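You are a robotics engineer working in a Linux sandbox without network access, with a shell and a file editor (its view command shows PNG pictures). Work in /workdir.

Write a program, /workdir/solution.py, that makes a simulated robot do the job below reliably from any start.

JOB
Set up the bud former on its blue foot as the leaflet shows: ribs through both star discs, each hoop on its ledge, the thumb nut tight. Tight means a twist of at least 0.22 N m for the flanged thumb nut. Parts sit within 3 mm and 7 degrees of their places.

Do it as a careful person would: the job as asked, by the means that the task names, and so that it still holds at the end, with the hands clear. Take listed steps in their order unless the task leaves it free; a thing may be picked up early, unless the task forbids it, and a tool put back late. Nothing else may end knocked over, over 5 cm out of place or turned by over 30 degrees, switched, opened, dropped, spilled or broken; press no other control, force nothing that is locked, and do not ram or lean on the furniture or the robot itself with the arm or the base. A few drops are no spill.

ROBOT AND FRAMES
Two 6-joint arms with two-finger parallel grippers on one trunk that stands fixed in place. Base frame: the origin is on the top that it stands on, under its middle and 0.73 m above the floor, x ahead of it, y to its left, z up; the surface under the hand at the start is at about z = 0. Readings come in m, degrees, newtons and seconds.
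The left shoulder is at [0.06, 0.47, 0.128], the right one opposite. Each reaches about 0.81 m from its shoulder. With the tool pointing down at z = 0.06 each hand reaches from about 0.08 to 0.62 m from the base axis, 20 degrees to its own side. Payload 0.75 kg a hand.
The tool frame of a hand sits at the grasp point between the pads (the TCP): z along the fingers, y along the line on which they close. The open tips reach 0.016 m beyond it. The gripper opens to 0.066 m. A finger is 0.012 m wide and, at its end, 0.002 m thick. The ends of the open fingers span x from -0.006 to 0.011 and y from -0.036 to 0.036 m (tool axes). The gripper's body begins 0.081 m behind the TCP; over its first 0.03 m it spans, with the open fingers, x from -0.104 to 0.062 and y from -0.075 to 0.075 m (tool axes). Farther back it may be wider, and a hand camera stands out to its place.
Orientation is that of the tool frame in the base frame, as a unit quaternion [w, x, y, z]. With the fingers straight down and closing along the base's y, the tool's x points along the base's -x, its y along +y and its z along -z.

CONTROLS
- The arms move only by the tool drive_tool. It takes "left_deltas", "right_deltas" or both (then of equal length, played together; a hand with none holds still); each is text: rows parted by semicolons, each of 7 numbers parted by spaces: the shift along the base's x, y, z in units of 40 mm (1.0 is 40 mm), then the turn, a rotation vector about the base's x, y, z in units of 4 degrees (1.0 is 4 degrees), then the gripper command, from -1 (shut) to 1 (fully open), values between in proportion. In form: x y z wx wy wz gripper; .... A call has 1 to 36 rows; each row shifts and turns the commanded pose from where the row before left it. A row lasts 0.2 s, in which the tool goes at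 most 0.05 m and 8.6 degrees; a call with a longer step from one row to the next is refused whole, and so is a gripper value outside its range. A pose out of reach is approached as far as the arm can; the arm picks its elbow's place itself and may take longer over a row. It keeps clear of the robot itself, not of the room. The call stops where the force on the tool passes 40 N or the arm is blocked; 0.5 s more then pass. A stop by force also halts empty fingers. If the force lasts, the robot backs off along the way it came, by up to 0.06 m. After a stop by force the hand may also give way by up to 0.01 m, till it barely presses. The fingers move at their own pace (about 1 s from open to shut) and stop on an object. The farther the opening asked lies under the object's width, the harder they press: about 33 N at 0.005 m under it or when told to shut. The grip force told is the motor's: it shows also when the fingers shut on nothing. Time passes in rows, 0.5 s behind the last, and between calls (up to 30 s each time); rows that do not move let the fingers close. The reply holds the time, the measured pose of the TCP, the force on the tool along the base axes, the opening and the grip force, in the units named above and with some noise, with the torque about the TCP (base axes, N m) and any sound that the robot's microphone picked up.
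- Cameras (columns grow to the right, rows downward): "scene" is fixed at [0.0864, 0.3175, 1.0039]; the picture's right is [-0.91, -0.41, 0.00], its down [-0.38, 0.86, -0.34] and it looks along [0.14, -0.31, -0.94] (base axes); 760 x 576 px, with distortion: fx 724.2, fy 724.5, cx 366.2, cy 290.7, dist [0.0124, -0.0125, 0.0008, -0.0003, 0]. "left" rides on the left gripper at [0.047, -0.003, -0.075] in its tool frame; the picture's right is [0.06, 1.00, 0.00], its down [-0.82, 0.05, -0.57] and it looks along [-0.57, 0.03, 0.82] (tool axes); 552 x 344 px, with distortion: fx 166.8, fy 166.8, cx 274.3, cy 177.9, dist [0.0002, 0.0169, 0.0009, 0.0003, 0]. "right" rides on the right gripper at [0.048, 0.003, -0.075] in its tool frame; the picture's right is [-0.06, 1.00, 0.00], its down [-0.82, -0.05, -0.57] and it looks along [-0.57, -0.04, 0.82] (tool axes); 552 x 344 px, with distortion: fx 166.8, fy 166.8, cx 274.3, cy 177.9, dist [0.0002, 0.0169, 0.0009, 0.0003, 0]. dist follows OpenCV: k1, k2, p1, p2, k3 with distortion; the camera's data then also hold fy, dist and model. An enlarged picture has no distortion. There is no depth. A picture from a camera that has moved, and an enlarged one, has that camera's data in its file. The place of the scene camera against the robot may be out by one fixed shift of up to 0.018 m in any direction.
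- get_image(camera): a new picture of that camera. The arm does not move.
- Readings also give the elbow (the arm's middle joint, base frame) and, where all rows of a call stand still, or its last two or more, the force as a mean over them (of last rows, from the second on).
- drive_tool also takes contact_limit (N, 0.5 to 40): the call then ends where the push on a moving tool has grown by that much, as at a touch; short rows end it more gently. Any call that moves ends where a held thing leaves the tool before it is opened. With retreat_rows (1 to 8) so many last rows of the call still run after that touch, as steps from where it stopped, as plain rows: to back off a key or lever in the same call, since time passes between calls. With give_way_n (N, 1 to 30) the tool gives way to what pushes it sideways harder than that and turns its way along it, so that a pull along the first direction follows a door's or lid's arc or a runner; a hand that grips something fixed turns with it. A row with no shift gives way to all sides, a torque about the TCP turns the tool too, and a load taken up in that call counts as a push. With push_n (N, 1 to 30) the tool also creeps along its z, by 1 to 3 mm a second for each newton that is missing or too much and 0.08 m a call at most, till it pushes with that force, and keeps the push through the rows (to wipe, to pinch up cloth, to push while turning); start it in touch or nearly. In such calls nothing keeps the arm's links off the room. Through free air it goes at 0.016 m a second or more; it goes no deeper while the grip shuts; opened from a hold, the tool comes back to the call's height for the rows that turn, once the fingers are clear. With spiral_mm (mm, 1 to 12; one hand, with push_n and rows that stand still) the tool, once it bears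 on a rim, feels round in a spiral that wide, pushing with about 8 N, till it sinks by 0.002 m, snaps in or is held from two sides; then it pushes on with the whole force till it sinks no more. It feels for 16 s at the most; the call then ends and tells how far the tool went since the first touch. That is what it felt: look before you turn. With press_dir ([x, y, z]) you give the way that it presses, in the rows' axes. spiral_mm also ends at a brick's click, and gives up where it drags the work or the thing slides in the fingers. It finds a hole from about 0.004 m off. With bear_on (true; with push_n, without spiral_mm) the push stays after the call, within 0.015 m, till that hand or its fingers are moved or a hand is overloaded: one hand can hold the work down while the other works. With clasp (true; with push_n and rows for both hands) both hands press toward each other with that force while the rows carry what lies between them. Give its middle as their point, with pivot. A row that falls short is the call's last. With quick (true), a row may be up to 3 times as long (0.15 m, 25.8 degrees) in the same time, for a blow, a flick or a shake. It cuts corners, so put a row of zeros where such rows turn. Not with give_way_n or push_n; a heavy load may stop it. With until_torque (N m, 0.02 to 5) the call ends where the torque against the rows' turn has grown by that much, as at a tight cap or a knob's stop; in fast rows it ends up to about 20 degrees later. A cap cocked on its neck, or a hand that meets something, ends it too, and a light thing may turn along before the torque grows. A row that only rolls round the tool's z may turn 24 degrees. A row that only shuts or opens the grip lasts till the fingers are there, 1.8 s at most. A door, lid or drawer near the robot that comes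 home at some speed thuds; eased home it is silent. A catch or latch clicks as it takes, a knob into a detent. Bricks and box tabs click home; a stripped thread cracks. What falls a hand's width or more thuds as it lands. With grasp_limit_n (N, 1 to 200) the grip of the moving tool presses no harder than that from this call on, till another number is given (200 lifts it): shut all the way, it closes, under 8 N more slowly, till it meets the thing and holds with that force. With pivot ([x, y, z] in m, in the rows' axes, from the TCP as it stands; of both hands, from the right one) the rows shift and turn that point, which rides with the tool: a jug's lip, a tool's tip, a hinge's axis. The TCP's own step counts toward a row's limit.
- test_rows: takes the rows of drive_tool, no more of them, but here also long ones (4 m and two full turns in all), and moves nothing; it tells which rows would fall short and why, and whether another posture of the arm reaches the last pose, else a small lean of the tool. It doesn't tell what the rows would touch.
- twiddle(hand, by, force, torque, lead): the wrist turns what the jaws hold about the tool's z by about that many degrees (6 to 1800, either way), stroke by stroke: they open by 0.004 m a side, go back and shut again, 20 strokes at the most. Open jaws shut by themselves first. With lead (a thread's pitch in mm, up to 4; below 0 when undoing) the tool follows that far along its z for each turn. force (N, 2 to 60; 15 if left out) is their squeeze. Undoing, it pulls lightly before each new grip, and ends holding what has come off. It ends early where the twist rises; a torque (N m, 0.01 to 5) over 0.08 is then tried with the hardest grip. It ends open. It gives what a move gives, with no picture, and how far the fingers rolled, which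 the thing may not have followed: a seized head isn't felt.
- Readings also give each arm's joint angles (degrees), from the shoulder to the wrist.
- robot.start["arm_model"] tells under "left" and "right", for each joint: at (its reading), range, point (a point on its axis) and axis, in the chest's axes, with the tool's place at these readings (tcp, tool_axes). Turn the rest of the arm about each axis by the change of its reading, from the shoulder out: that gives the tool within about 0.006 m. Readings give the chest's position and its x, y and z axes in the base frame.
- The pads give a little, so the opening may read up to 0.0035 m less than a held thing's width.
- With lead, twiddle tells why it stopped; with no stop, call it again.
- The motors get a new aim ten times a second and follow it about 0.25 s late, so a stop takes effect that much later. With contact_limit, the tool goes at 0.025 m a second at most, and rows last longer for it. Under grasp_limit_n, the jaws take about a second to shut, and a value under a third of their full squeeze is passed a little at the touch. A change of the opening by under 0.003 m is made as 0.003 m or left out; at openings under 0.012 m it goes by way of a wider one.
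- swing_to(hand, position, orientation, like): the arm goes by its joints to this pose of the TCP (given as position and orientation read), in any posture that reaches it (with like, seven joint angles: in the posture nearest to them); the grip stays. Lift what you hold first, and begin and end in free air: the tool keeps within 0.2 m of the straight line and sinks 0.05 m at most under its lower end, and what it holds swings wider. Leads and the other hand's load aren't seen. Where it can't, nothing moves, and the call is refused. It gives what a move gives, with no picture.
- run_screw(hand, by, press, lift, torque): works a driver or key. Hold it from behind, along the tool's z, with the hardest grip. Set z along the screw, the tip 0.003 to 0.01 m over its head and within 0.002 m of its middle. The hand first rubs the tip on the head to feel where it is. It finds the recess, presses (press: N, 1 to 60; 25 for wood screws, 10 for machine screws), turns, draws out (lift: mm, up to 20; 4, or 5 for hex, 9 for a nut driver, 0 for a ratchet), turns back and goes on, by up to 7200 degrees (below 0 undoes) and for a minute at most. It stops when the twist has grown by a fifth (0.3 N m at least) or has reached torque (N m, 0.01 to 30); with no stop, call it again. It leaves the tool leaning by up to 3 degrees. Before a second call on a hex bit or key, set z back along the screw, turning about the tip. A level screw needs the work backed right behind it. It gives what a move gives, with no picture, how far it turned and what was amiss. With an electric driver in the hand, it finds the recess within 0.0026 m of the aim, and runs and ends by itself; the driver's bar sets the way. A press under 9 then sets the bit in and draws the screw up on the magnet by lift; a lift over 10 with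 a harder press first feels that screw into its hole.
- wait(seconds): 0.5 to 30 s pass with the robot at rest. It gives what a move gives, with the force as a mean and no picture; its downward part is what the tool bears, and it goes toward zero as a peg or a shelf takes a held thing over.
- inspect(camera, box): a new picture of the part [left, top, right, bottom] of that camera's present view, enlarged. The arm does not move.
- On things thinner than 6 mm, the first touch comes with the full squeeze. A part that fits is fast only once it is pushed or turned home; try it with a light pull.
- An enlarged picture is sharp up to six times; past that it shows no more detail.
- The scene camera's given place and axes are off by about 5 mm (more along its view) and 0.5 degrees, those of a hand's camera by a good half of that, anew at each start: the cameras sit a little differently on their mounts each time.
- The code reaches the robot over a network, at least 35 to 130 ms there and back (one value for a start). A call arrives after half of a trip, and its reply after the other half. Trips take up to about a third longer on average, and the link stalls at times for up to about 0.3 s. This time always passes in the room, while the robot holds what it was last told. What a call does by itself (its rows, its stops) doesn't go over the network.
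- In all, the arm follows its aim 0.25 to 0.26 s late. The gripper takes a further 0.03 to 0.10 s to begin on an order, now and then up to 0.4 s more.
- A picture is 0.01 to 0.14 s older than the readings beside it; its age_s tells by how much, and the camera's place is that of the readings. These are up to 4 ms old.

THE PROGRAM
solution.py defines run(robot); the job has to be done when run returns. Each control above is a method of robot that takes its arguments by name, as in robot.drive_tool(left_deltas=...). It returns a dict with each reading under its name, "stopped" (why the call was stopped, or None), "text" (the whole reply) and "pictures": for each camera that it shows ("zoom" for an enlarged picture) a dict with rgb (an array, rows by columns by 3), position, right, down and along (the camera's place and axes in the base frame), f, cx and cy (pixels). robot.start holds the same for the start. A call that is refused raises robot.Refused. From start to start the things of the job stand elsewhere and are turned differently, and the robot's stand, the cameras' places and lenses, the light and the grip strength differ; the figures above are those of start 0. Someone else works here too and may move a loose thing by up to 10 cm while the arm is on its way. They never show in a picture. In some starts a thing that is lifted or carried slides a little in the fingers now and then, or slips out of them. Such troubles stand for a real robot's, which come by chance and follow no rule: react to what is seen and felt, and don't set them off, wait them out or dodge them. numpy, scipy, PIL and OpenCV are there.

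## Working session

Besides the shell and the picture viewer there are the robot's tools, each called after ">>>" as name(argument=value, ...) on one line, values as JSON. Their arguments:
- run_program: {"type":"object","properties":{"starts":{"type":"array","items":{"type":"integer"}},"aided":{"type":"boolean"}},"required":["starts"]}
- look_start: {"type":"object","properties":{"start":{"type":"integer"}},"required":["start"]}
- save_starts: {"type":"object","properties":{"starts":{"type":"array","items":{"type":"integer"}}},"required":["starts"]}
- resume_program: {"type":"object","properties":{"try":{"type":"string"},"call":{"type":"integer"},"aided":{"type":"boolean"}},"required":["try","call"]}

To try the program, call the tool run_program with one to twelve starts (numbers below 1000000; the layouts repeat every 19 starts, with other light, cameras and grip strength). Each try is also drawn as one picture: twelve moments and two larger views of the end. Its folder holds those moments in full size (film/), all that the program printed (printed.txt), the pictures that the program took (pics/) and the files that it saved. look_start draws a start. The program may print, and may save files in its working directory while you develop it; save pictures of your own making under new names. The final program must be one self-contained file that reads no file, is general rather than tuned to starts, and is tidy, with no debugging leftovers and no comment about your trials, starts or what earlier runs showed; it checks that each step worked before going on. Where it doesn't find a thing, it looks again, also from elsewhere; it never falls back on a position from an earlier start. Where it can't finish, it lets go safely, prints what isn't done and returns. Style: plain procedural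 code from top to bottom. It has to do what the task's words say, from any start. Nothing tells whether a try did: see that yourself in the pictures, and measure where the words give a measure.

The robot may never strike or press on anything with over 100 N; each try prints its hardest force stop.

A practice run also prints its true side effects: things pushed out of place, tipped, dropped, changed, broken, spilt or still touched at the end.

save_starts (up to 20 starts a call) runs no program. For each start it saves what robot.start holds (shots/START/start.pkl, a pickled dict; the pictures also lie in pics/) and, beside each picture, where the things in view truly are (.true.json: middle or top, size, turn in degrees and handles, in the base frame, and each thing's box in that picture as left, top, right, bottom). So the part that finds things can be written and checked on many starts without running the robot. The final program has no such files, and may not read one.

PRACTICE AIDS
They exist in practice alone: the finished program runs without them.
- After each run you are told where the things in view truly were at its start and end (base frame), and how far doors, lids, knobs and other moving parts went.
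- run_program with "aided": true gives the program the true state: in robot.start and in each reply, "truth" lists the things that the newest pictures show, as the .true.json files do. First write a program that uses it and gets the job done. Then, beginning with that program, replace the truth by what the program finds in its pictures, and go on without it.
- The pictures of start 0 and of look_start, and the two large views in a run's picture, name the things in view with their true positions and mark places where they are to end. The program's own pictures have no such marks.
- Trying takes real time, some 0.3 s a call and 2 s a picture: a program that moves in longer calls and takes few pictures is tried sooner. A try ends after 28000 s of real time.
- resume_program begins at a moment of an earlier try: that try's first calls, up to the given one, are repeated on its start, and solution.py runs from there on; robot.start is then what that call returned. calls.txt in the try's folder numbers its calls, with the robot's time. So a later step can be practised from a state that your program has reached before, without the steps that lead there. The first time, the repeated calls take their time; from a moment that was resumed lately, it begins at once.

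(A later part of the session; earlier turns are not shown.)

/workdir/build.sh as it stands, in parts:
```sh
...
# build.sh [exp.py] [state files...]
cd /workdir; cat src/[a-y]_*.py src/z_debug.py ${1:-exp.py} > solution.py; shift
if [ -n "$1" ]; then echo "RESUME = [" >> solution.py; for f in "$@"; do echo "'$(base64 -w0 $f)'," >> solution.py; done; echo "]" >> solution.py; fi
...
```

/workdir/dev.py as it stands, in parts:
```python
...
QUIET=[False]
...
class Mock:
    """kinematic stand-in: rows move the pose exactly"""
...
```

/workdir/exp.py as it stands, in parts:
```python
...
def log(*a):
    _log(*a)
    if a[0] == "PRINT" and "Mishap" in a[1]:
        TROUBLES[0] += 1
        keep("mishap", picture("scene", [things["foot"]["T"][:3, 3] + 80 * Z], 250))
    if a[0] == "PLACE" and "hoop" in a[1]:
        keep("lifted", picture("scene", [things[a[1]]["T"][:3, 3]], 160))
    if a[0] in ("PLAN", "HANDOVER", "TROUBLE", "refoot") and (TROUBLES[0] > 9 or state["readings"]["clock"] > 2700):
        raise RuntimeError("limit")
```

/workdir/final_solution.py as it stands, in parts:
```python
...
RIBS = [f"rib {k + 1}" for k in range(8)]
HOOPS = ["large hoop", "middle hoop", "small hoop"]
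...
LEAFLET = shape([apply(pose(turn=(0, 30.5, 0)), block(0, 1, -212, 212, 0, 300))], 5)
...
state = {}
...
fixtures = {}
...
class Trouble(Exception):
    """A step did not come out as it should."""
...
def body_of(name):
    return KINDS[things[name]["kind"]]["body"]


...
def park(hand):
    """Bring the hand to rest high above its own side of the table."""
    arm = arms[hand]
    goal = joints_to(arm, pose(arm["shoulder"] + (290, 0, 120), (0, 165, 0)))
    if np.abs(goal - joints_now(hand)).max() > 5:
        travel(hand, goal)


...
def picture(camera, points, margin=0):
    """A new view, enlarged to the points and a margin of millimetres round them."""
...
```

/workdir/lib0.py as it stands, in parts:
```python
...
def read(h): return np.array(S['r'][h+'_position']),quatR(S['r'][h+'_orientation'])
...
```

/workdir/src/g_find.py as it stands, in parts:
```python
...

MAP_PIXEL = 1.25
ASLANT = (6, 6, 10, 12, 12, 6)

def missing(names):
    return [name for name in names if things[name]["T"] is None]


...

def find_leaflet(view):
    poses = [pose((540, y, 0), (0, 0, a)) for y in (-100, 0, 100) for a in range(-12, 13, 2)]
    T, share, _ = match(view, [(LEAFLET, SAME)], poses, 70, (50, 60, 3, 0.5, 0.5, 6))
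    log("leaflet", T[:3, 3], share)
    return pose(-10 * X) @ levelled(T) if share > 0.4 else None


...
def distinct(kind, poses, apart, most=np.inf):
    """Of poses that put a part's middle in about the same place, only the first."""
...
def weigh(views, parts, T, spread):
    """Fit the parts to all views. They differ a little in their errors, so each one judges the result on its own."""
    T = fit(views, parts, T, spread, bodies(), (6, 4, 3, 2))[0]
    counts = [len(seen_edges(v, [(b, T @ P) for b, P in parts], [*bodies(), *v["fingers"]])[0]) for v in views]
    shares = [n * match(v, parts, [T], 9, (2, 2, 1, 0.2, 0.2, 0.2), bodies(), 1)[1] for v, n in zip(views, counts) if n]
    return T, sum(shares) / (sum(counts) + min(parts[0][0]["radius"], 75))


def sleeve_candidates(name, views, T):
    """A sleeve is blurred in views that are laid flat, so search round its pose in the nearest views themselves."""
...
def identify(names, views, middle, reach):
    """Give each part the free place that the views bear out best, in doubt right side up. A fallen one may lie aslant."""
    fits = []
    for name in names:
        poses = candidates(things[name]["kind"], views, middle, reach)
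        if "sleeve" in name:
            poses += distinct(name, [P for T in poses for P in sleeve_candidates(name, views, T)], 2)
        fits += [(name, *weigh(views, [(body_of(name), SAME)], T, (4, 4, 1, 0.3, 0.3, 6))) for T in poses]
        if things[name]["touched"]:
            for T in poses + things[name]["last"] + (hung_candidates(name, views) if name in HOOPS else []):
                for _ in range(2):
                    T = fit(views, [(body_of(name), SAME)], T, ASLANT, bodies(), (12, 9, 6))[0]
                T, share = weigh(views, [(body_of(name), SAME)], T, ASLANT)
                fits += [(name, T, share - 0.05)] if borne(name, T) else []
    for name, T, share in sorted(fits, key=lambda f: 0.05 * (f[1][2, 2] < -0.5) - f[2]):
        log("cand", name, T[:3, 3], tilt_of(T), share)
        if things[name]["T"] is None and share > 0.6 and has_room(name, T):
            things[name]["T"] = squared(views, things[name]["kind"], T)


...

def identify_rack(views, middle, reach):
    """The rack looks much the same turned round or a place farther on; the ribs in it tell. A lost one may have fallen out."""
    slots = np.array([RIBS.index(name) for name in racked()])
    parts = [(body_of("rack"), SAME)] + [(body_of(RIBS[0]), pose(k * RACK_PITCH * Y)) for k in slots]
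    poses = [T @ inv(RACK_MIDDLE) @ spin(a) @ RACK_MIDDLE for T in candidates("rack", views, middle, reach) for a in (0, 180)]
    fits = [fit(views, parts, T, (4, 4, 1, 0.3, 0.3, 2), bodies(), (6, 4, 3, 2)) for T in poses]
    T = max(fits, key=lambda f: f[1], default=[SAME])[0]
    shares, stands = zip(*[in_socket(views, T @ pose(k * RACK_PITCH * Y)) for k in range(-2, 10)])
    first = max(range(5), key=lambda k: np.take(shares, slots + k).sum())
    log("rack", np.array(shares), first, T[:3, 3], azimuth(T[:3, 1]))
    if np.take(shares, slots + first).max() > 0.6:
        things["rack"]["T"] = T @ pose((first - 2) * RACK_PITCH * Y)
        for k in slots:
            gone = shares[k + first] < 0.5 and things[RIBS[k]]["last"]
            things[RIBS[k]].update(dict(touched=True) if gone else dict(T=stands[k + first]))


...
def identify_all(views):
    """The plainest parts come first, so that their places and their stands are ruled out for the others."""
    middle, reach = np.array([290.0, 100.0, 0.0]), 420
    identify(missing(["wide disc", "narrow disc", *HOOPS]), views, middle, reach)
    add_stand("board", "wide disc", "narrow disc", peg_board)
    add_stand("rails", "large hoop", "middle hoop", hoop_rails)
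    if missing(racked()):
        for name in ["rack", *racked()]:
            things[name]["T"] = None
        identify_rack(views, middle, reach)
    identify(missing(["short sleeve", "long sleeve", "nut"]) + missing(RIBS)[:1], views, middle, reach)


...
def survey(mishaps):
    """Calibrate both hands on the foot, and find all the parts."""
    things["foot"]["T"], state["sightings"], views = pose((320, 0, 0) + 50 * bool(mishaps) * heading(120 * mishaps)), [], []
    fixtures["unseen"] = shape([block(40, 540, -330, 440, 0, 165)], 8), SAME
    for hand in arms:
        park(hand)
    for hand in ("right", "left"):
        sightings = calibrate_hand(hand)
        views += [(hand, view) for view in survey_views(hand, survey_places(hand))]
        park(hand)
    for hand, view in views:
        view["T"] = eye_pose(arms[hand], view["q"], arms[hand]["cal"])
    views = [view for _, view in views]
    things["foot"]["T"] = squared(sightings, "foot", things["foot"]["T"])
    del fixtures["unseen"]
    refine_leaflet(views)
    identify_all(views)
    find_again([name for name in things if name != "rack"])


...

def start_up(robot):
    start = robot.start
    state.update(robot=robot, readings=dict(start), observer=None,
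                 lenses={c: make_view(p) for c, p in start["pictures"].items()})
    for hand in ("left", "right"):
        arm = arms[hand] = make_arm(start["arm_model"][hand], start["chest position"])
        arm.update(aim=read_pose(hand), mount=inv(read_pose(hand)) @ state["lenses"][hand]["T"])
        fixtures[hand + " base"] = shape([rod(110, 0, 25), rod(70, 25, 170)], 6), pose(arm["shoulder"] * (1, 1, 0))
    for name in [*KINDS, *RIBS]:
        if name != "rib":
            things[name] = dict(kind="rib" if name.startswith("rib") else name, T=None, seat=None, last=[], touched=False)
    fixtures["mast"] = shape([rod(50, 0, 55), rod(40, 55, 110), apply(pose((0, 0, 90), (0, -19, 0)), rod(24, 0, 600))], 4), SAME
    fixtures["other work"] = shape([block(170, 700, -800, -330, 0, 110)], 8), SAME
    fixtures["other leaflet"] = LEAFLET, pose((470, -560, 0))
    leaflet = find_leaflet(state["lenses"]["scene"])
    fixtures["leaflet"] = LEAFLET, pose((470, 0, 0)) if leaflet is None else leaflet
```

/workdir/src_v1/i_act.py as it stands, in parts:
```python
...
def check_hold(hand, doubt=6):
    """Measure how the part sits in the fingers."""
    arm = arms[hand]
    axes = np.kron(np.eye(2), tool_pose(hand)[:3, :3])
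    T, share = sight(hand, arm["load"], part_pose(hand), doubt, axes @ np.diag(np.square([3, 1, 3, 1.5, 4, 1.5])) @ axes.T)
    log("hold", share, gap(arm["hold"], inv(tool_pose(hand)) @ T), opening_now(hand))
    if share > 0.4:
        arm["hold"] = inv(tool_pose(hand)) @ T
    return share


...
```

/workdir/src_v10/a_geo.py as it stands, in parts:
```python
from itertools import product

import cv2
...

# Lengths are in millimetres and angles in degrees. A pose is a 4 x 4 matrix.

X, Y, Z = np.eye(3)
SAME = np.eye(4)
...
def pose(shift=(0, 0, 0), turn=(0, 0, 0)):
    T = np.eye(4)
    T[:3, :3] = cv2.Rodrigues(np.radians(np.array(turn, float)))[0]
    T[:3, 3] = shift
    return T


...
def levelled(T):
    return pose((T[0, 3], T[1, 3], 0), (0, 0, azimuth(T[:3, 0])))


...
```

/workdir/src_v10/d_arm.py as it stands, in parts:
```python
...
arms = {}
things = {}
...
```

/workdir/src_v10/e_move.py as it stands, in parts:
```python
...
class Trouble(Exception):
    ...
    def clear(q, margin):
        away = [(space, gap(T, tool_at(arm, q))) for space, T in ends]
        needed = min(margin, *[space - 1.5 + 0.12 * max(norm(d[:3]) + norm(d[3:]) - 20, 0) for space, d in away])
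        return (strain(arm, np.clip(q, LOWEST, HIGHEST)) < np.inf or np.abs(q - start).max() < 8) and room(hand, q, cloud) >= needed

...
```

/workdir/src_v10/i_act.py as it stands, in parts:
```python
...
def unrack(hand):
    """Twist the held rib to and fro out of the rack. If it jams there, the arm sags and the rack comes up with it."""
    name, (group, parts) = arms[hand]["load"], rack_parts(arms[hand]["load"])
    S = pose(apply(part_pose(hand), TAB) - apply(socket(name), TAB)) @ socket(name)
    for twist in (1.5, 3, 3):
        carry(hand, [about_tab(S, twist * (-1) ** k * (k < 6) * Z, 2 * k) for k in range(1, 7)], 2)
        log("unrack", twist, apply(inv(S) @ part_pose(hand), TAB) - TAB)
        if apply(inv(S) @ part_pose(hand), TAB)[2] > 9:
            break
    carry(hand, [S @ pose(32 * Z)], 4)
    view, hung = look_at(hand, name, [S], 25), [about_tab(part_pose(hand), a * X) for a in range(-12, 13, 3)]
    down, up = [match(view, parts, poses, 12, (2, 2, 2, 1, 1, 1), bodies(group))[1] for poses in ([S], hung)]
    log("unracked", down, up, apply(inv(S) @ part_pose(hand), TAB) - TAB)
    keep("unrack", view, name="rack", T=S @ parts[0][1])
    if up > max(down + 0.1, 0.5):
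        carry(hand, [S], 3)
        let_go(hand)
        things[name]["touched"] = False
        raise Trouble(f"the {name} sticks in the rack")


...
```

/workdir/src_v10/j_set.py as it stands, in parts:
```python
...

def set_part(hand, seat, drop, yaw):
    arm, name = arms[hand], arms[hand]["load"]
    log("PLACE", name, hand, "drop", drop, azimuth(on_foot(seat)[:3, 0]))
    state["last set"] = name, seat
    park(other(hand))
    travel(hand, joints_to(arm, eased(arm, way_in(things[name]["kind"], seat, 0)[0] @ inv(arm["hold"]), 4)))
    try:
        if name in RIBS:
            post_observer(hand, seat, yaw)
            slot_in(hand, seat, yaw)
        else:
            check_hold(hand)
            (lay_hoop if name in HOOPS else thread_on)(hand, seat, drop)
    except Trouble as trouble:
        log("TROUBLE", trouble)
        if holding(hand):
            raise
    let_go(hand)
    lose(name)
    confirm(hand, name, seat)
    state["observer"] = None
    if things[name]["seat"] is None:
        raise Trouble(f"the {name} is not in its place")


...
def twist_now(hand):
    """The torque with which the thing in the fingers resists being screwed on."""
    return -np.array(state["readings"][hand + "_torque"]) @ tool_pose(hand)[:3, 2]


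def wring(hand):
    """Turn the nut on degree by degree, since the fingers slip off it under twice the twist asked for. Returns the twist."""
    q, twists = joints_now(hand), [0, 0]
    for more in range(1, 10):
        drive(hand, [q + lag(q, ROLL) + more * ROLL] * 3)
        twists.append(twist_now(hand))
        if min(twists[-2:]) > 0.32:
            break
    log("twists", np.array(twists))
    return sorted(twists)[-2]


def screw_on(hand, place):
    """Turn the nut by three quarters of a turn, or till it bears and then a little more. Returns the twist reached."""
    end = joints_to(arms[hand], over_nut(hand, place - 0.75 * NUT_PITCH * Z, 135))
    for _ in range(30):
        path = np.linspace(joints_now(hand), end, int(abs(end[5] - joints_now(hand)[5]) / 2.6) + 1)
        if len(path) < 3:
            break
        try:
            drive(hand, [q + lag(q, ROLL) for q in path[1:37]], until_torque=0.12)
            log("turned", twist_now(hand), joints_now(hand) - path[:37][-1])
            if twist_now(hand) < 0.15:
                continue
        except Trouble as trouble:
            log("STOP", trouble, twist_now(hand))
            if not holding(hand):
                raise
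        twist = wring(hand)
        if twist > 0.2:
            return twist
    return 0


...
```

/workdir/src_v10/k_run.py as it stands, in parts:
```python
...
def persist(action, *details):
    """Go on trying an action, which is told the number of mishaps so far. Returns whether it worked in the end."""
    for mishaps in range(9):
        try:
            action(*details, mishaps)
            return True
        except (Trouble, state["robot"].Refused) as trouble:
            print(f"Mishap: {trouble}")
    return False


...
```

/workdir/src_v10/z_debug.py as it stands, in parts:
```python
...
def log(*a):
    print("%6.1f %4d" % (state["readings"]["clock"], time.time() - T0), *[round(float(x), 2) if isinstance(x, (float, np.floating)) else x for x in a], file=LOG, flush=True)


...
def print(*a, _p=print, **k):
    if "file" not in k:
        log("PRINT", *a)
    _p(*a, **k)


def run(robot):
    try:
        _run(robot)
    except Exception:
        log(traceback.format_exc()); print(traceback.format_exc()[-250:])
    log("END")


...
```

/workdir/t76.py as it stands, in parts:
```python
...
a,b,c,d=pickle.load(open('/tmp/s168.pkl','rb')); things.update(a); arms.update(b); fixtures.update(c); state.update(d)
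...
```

```bash
cd /workdir && python3 - <<'EOF'
def sub(f,old,new):
    s=open(f).read(); assert s.count(old)==1,(f,old,s.count(old)); open(f,'w').write(s.replace(old,new))
g='src/g_find.py'
sub(g,'''        if "sleeve" in name:
            poses += distinct(name, [P for T in poses for P in sleeve_candidates(name, views, T)], 2)
        fits += [(name, *weigh(views, [(body_of(name), SAME)], T, (4, 4, 1, 0.3, 0.3, 6))) for T in poses]
''','''        closer = distinct(name, [P for T in poses for P in sleeve_candidates(name, views, T)], 2) if "sleeve" in name else []
        fits += [(name, *weigh(views, [(body_of(name), SAME)], T, (4, 4, 1, 0.3, 0.3, 6))) for T in poses + closer]
''')
sub(g,'''def find_leaflet(view):
    poses =''','''def find_leaflet(view):
    """The leaflet stands somewhere at the back of the table. The hands leave it some room till it is seen from near by."""
    poses =''')
sub(g,'''    return pose(-10 * X) @ levelled(T) if share > 0.4 else None
''','''    if share > 0.4:
        fixtures["leaflet"] = LEAFLET, pose(-10 * X) @ levelled(T)
''')
sub(g,'''    leaflet = find_leaflet(state["lenses"]["scene"])
    fixtures["leaflet"] = LEAFLET, pose((470, 0, 0)) if leaflet is None else leaflet
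''','''    find_leaflet(state["lenses"]["scene"])
''')
sub(g,'''    for hand in arms:
        park(hand)
    for hand in ("right", "left"):
''','''    for hand in arms:
        park(hand)
    for camera in ("scene", *arms):
        if "leaflet" not in fixtures:
            find_leaflet(picture(camera, [TABLE_MIDDLE], 2000))
    if "leaflet" not in fixtures:
        raise Trouble("the leaflet is nowhere to be seen")
    for hand in ("right", "left"):
''')
sub(g,'''    """Calibrate both hands on the foot, and find all the parts."""''','''    """Calibrate both hands on the foot, which is first looked for straight ahead, and find all the parts."""''')
sub(g,'''    middle, reach = np.array([290.0, 100.0, 0.0]), 420
    identify(missing(["wide disc", "narrow disc", *HOOPS]), views, middle, reach)''','''    identify(missing(["wide disc", "narrow disc", *HOOPS]), views, TABLE_MIDDLE, TABLE_REACH)''')
sub(g,'''        identify_rack(views, middle, reach)
    identify(missing(["short sleeve", "long sleeve", "nut"]) + missing(RIBS)[:1], views, middle, reach)''','''        identify_rack(views, TABLE_MIDDLE, TABLE_REACH)
    identify(missing(["short sleeve", "long sleeve", "nut"]) + missing(RIBS)[:1], views, TABLE_MIDDLE, TABLE_REACH)''')
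sub(g,'''MAP_PIXEL = 1.25
''','''TABLE_MIDDLE, TABLE_REACH = np.array([290.0, 100.0, 0.0]), 420
MAP_PIXEL = 1.25
''')
sub(g,'''def start_up(robot):
''','''def start_up(robot):
    """Note the arms, the parts to be found, and the room to keep out of: the robot's stand and the work next to it."""
''')
sub('src/j_set.py','''Turn the nut on degree by degree, since the fingers slip off it under twice the twist asked for. Returns the twist.''','''Turn the nut on degree by degree, so that the fingers keep their hold, to well over the twist asked for. Returns it.''')
sub('src/i_act.py','''Twist the held rib to and fro out of the rack. If it jams there, the arm sags and the rack comes up with it.''','''Twist the held rib to and fro out of the rack, and check that the rack has stayed behind.''')
sub('src/k_run.py','''        except (Trouble, state["robot"].Refused) as trouble:''','''        except Exception as trouble:''')
sub('src/a_geo.py','''from itertools import product
''','''"""Set up the bud former on its foot: sleeves and star discs, eight ribs, three hoops and the thumb nut.

The hands' cameras are calibrated on the foot, and every part is found by fitting its shape to their pictures.
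Each part is then taken, measured in the fingers, set, and looked at in its place before the next one.
Lengths are in millimetres and angles in degrees. A pose is a 4 x 4 matrix.
"""

from itertools import product
''')
sub('src/a_geo.py','''# Lengths are in millimetres and angles in degrees. A pose is a 4 x 4 matrix.

''','')
sub('exp.py','raise RuntimeError("limit")','raise SystemExit("limit")')
sub('src/z_debug.py','    except Exception:\n        log(traceback','    except BaseException:\n        log(traceback')
EOF
python3 final.py && awk 'length>135' final_solution.py | wc -l; python3 -m pyflakes final_solution.py 2>&1 | head; grep -n '"""\|^\s*#' final_solution.py | grep -iE "trial|start|earlier|run |showed|test|was seen" ; grep -n -B3 -A6 "except Trouble" final_solution.py | sed -n 1,70p
```

```text
unused function run
2039 lines
6
python3.13: No module named pyflakes
1154-    for place in places:
1155-        try:
1156-            travel(hand, vantage(hand, place, 380, 0, 10))
1157:        except Trouble:
1158-            continue
1159-        views.append(picture(hand, [place], 150))
1160-    return views
1161-
1162-
1163-def survey_places(hand, shift=0):
--
1861-        else:
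1862-            check_hold(hand)
1863-            (lay_hoop if name in HOOPS else thread_on)(hand, seat, drop)
1864:    except Trouble:
1865-        if holding(hand):
1866-            raise
1867-    let_go(hand)
1868-    lose(name)
1869-    confirm(hand, name, seat)
1870-    state["observer"] = None
--
1909-            drive(hand, [q + lag(q, ROLL) for q in path[1:37]], until_torque=0.12)
1910-            if twist_now(hand) < 0.15:
1911-                continue
1912:        except Trouble:
1913-            if not holding(hand):
1914-                raise
1915-        twist = wring(hand)
1916-        if twist > 0.2:
1917-            return twist
1918-    return 0
```

```bash
cd /workdir && cat dry.py | head -70; cat > t97.py <<'EOF'
from dev import *
for n in range(0,19,3):
    m=Mock(n); state.clear(); arms.clear(); things.clear(); fixtures.clear(); QUIET[0]=True
    start_up(m); a=fixtures.pop('leaflet')[1][:3,3]; out=[]
    for cam in ('left','right'):
        v=dict(state['lenses'][cam]); find_leaflet(v); out.append(fixtures.pop('leaflet')[1][:3,3].round() if 'leaflet' in fixtures else None)
    print(n,a.round(),out)
EOF
python3 t97.py
```

```text
# dry.py statefile : run solution.py's run() on a kinematic mock from a checkpoint, pictures faked
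import sys,os,base64,pickle,zlib,numpy as np
st=os.path.abspath(sys.argv[1]); os.makedirs('/tmp/dry',exist_ok=True); src=open('/workdir/solution.py').read(); os.chdir('/tmp/dry')
for f in os.listdir('.'): os.remove(f)
g={}; exec(compile(src,'solution.py','exec'),g); g['RESUME']=[base64.b64encode(open(st,'rb').read())]
from scipy.spatial.transform import Rotation
class M:
    Refused=RuntimeError
    def __init__(s): s.r=dict(pickle.loads(zlib.decompress(open(st,'rb').read()))['state']['readings']); s.r['stopped']=None; s.r['text']=''; s.start=dict(s.r)
    def drive_tool(s,**k):
        for h in('left','right'):
            for row in k[h+'_deltas'].split(';') if h+'_deltas' in k else ():
                v=np.array(row.split(),float); assert np.linalg.norm(v[:3])*40<=50 and np.linalg.norm(v[3:6])*4<=8.6,row
                s.r[h+'_grip_width']=max((v[6]+1)*0.033,g.get('WIDTH',0)/1000); s.r['clock']+=0.2
            if h+'_deltas' in k:
                a=g['arms'][h]; q=g['joints_for'](a,a['aim']); q=q-g['lag'](q-g['lag'](q,0),0); T=g['links'](a,q)[1]; q=Rotation.from_matrix(T[:3,:3]).as_quat(); s.r[h+'_orientation']=[q[3],*q[:3]]; s.r[h+'_position']=T[:3,3]/1000
        s.r['clock']+=0.6
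        return dict(s.r)
    def twiddle(s,**k): return dict(s.r,text='it stopped as the twist rose')
    def wait(s,**k): return dict(s.r)
    def inspect(s,camera,box):
        T=g['read_pose'](camera)@g['arms'][camera]['mount'] if camera!='scene' else g['state']['lenses']['scene']['T']
        return dict(pictures=dict(zoom=dict(rgb=np.zeros((34,55,3),np.uint8),position=T[:3,3]/1000,right=T[:3,0],down=T[:3,1],along=T[:3,2],f=17,cx=27,cy=17)))
g['match']=lambda view,parts,poses,*a,**k:(poses[0 if sys._getframe(2).f_code.co_name in('tighten',) or sys._getframe(3).f_code.co_name=='confirm' else len(poses)//2],0.9,np.eye(6))
g['fit']=lambda view,parts,T,*a,**k:(T,0.9,np.eye(6))
jf=g['jaws_for']
def jaws_for(w): g['WIDTH']=w; return jf(w)
g['jaws_for']=jaws_for
g['squared']=lambda v,k,T:T
so=g['screw_on']; NN=[0]
def screw_on(h,z):
    so(h,z); NN[0]+=1; return 0.35*(NN[0]>2)
g['screw_on']=screw_on
g['run'](M())
print(os.popen("grep -E 'PLAN|PLACE|HANDOVER|TROUBLE|PRINT|Trouble|Error|line |END' /tmp/dry/log.txt | cut -c1-150").read())
0 [512.  37.   0.] [array([526.,  61.,   0.]), array([590.,  27.,   0.])]
3 [576. -35.   0.] [array([573., -31.,   0.]), array([575., -56.,   0.])]
6 [503.  21.   0.] [array([512.,  32.,   0.]), array([480.,  34.,   0.])]
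9 [589. -88.   0.] [array([560., -98.,   0.]), array([ 586., -195.,    0.])]
12 [479.  56.   0.] [array([500.,  49.,   0.]), array([490., -72.,   0.])]
15 [505. -26.   0.] [array([516., -43.,   0.]), array([508., -78.,   0.])]
18 [572. -36.   0.] [array([522., -30.,   0.]), array([ 573., -127.,    0.])]
```

```bash
cd /workdir && python3 - <<'EOF'
def sub(f,old,new):
    s=open(f).read(); assert s.count(old)==1,(f,old,s.count(old)); open(f,'w').write(s.replace(old,new))
sub('src/j_set.py','''def set_part(hand, seat, drop, yaw):
''','''def set_part(hand, seat, drop, yaw):
    """Set the held part and check it. One that slips from the fingers on the way may still have slid into its place."""
''')
sub('src/j_set.py','''            log("STOP", trouble, twist_now(hand))
''','''            log("STOP", trouble, twist_now(hand))
            # The drive is also stopped where the nut begins to bear.
''')
EOF
./build.sh && timeout 400 python3 dry.py runs/030_start170/state_72.pkl 2>&1 | tail -4; python3 final.py solution.py; python3 - <<'EOF'
import dis,builtins,types
g={}; code=compile(open('/workdir/solution.py').read(),'solution.py','exec'); exec(code,g)
def walk(c):
    for i in dis.get_instructions(c):
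        if i.opname in('LOAD_GLOBAL','LOAD_NAME') and i.argval not in g and not hasattr(builtins,i.argval): print('UNDEFINED',c.co_name,i.argval)
    for k in c.co_consts:
        if isinstance(k,types.CodeType): walk(k)
walk(code); print('checked')
EOF
head -22 solution.py; tail -32 solution.py; rm -rf src_v11; cp -r src src_v11; cp solution.py final_v11.py
```

```text
1151.7  172 PLACE nut left drop 0 -60.34
1319.7  173 PRINT The bud former is set up and its nut is tight.
1319.7  173 END

unused function run
2041 lines
checked
"""Set up the bud former on its foot: sleeves and star discs, eight ribs, three hoops and the thumb nut.

The hands' cameras are calibrated on the foot, and every part is found by fitting its shape to their pictures.
Each part is then taken, measured in the fingers, set, and looked at in its place before the next one.
Lengths are in millimetres and angles in degrees. A pose is a 4 x 4 matrix.
"""

from itertools import product

import cv2
import numpy as np
from scipy.optimize import least_squares
from scipy.spatial import ConvexHull
from scipy.spatial.transform import Rotation

X, Y, Z = np.eye(3)
SAME = np.eye(4)


# ---------------------------------------------------------------- poses

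def pose(shift=(0, 0, 0), turn=(0, 0, 0)):
        tighten()


def stand_down(mishaps):
    """Put down whatever is still held and bring both hands clear."""
    draw_back()
    for hand in sorted(arms, reverse=mishaps % 2):
        if arms[hand]["load"]:
            put_down(hand)
        park(hand)


def persist(action, *details):
    """Go on trying an action, which is told the number of mishaps so far. Returns whether it worked in the end."""
    for mishaps in range(9):
        try:
            action(*details, mishaps)
            return True
        except Exception as trouble:
            print(f"Mishap: {trouble}")
    return False


def run(robot):
    start_up(robot)
    steps = list(STEPS)
    if persist(survey):
        while steps and persist(do_step, steps[0], len(pending(steps[0]))):
            steps.pop(0)
    if not persist(stand_down):
        steps.append("bringing the hands clear")
    print("Not done: " + ", ".join(steps) if steps else "The bud former is set up and its nut is tight.")
```

```bash
cd /workdir && cmp solution.py final_v11.py && wc -l solution.py && python3 -c "import ast;ast.parse(open('solution.py').read())" && sed -n 1,60p solution.py
```

```text
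2040 solution.py
"""Set up the bud former on its foot: sleeves and star discs, eight ribs, three hoops and the thumb nut.

The hands' cameras are calibrated on the foot, and every part is found by fitting its shape to their pictures.
Each part is then taken, measured in the fingers, set, and looked at in its place before the next one.
Lengths are in millimetres and angles in degrees. A pose is a 4 x 4 matrix.
"""

from itertools import product

import cv2
import numpy as np
from scipy.optimize import least_squares
from scipy.spatial import ConvexHull
from scipy.spatial.transform import Rotation

X, Y, Z = np.eye(3)
SAME = np.eye(4)


# ---------------------------------------------------------------- poses

def pose(shift=(0, 0, 0), turn=(0, 0, 0)):
    T = np.eye(4)
    T[:3, :3] = cv2.Rodrigues(np.radians(np.array(turn, float)))[0]
    T[:3, 3] = shift
    return T


def spin(angle):
    return pose(turn=(0, 0, angle))


def inv(T):
    return np.linalg.inv(T)


def apply(T, points):
    return np.asarray(points, float) @ T[:3, :3].T + T[:3, 3]


def turn_of(T):
    axis = np.array([T[2, 1] - T[1, 2], T[0, 2] - T[2, 0], T[1, 0] - T[0, 1]]) / 2
    return np.degrees(axis if norm(axis) < 1e-3 and np.trace(T) > 3 else cv2.Rodrigues(T[:3, :3].copy())[0][:, 0])


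def dot(a, b):
    return np.einsum("...i,...i->...", a, b)


def norm(v):
    return np.sqrt(dot(v, v))


def unit(v):
    return v / np.maximum(norm(v), 1e-9)[..., None]


def azimuth(v):
    return np.degrees(np.arctan2(v[1], v[0]))
```

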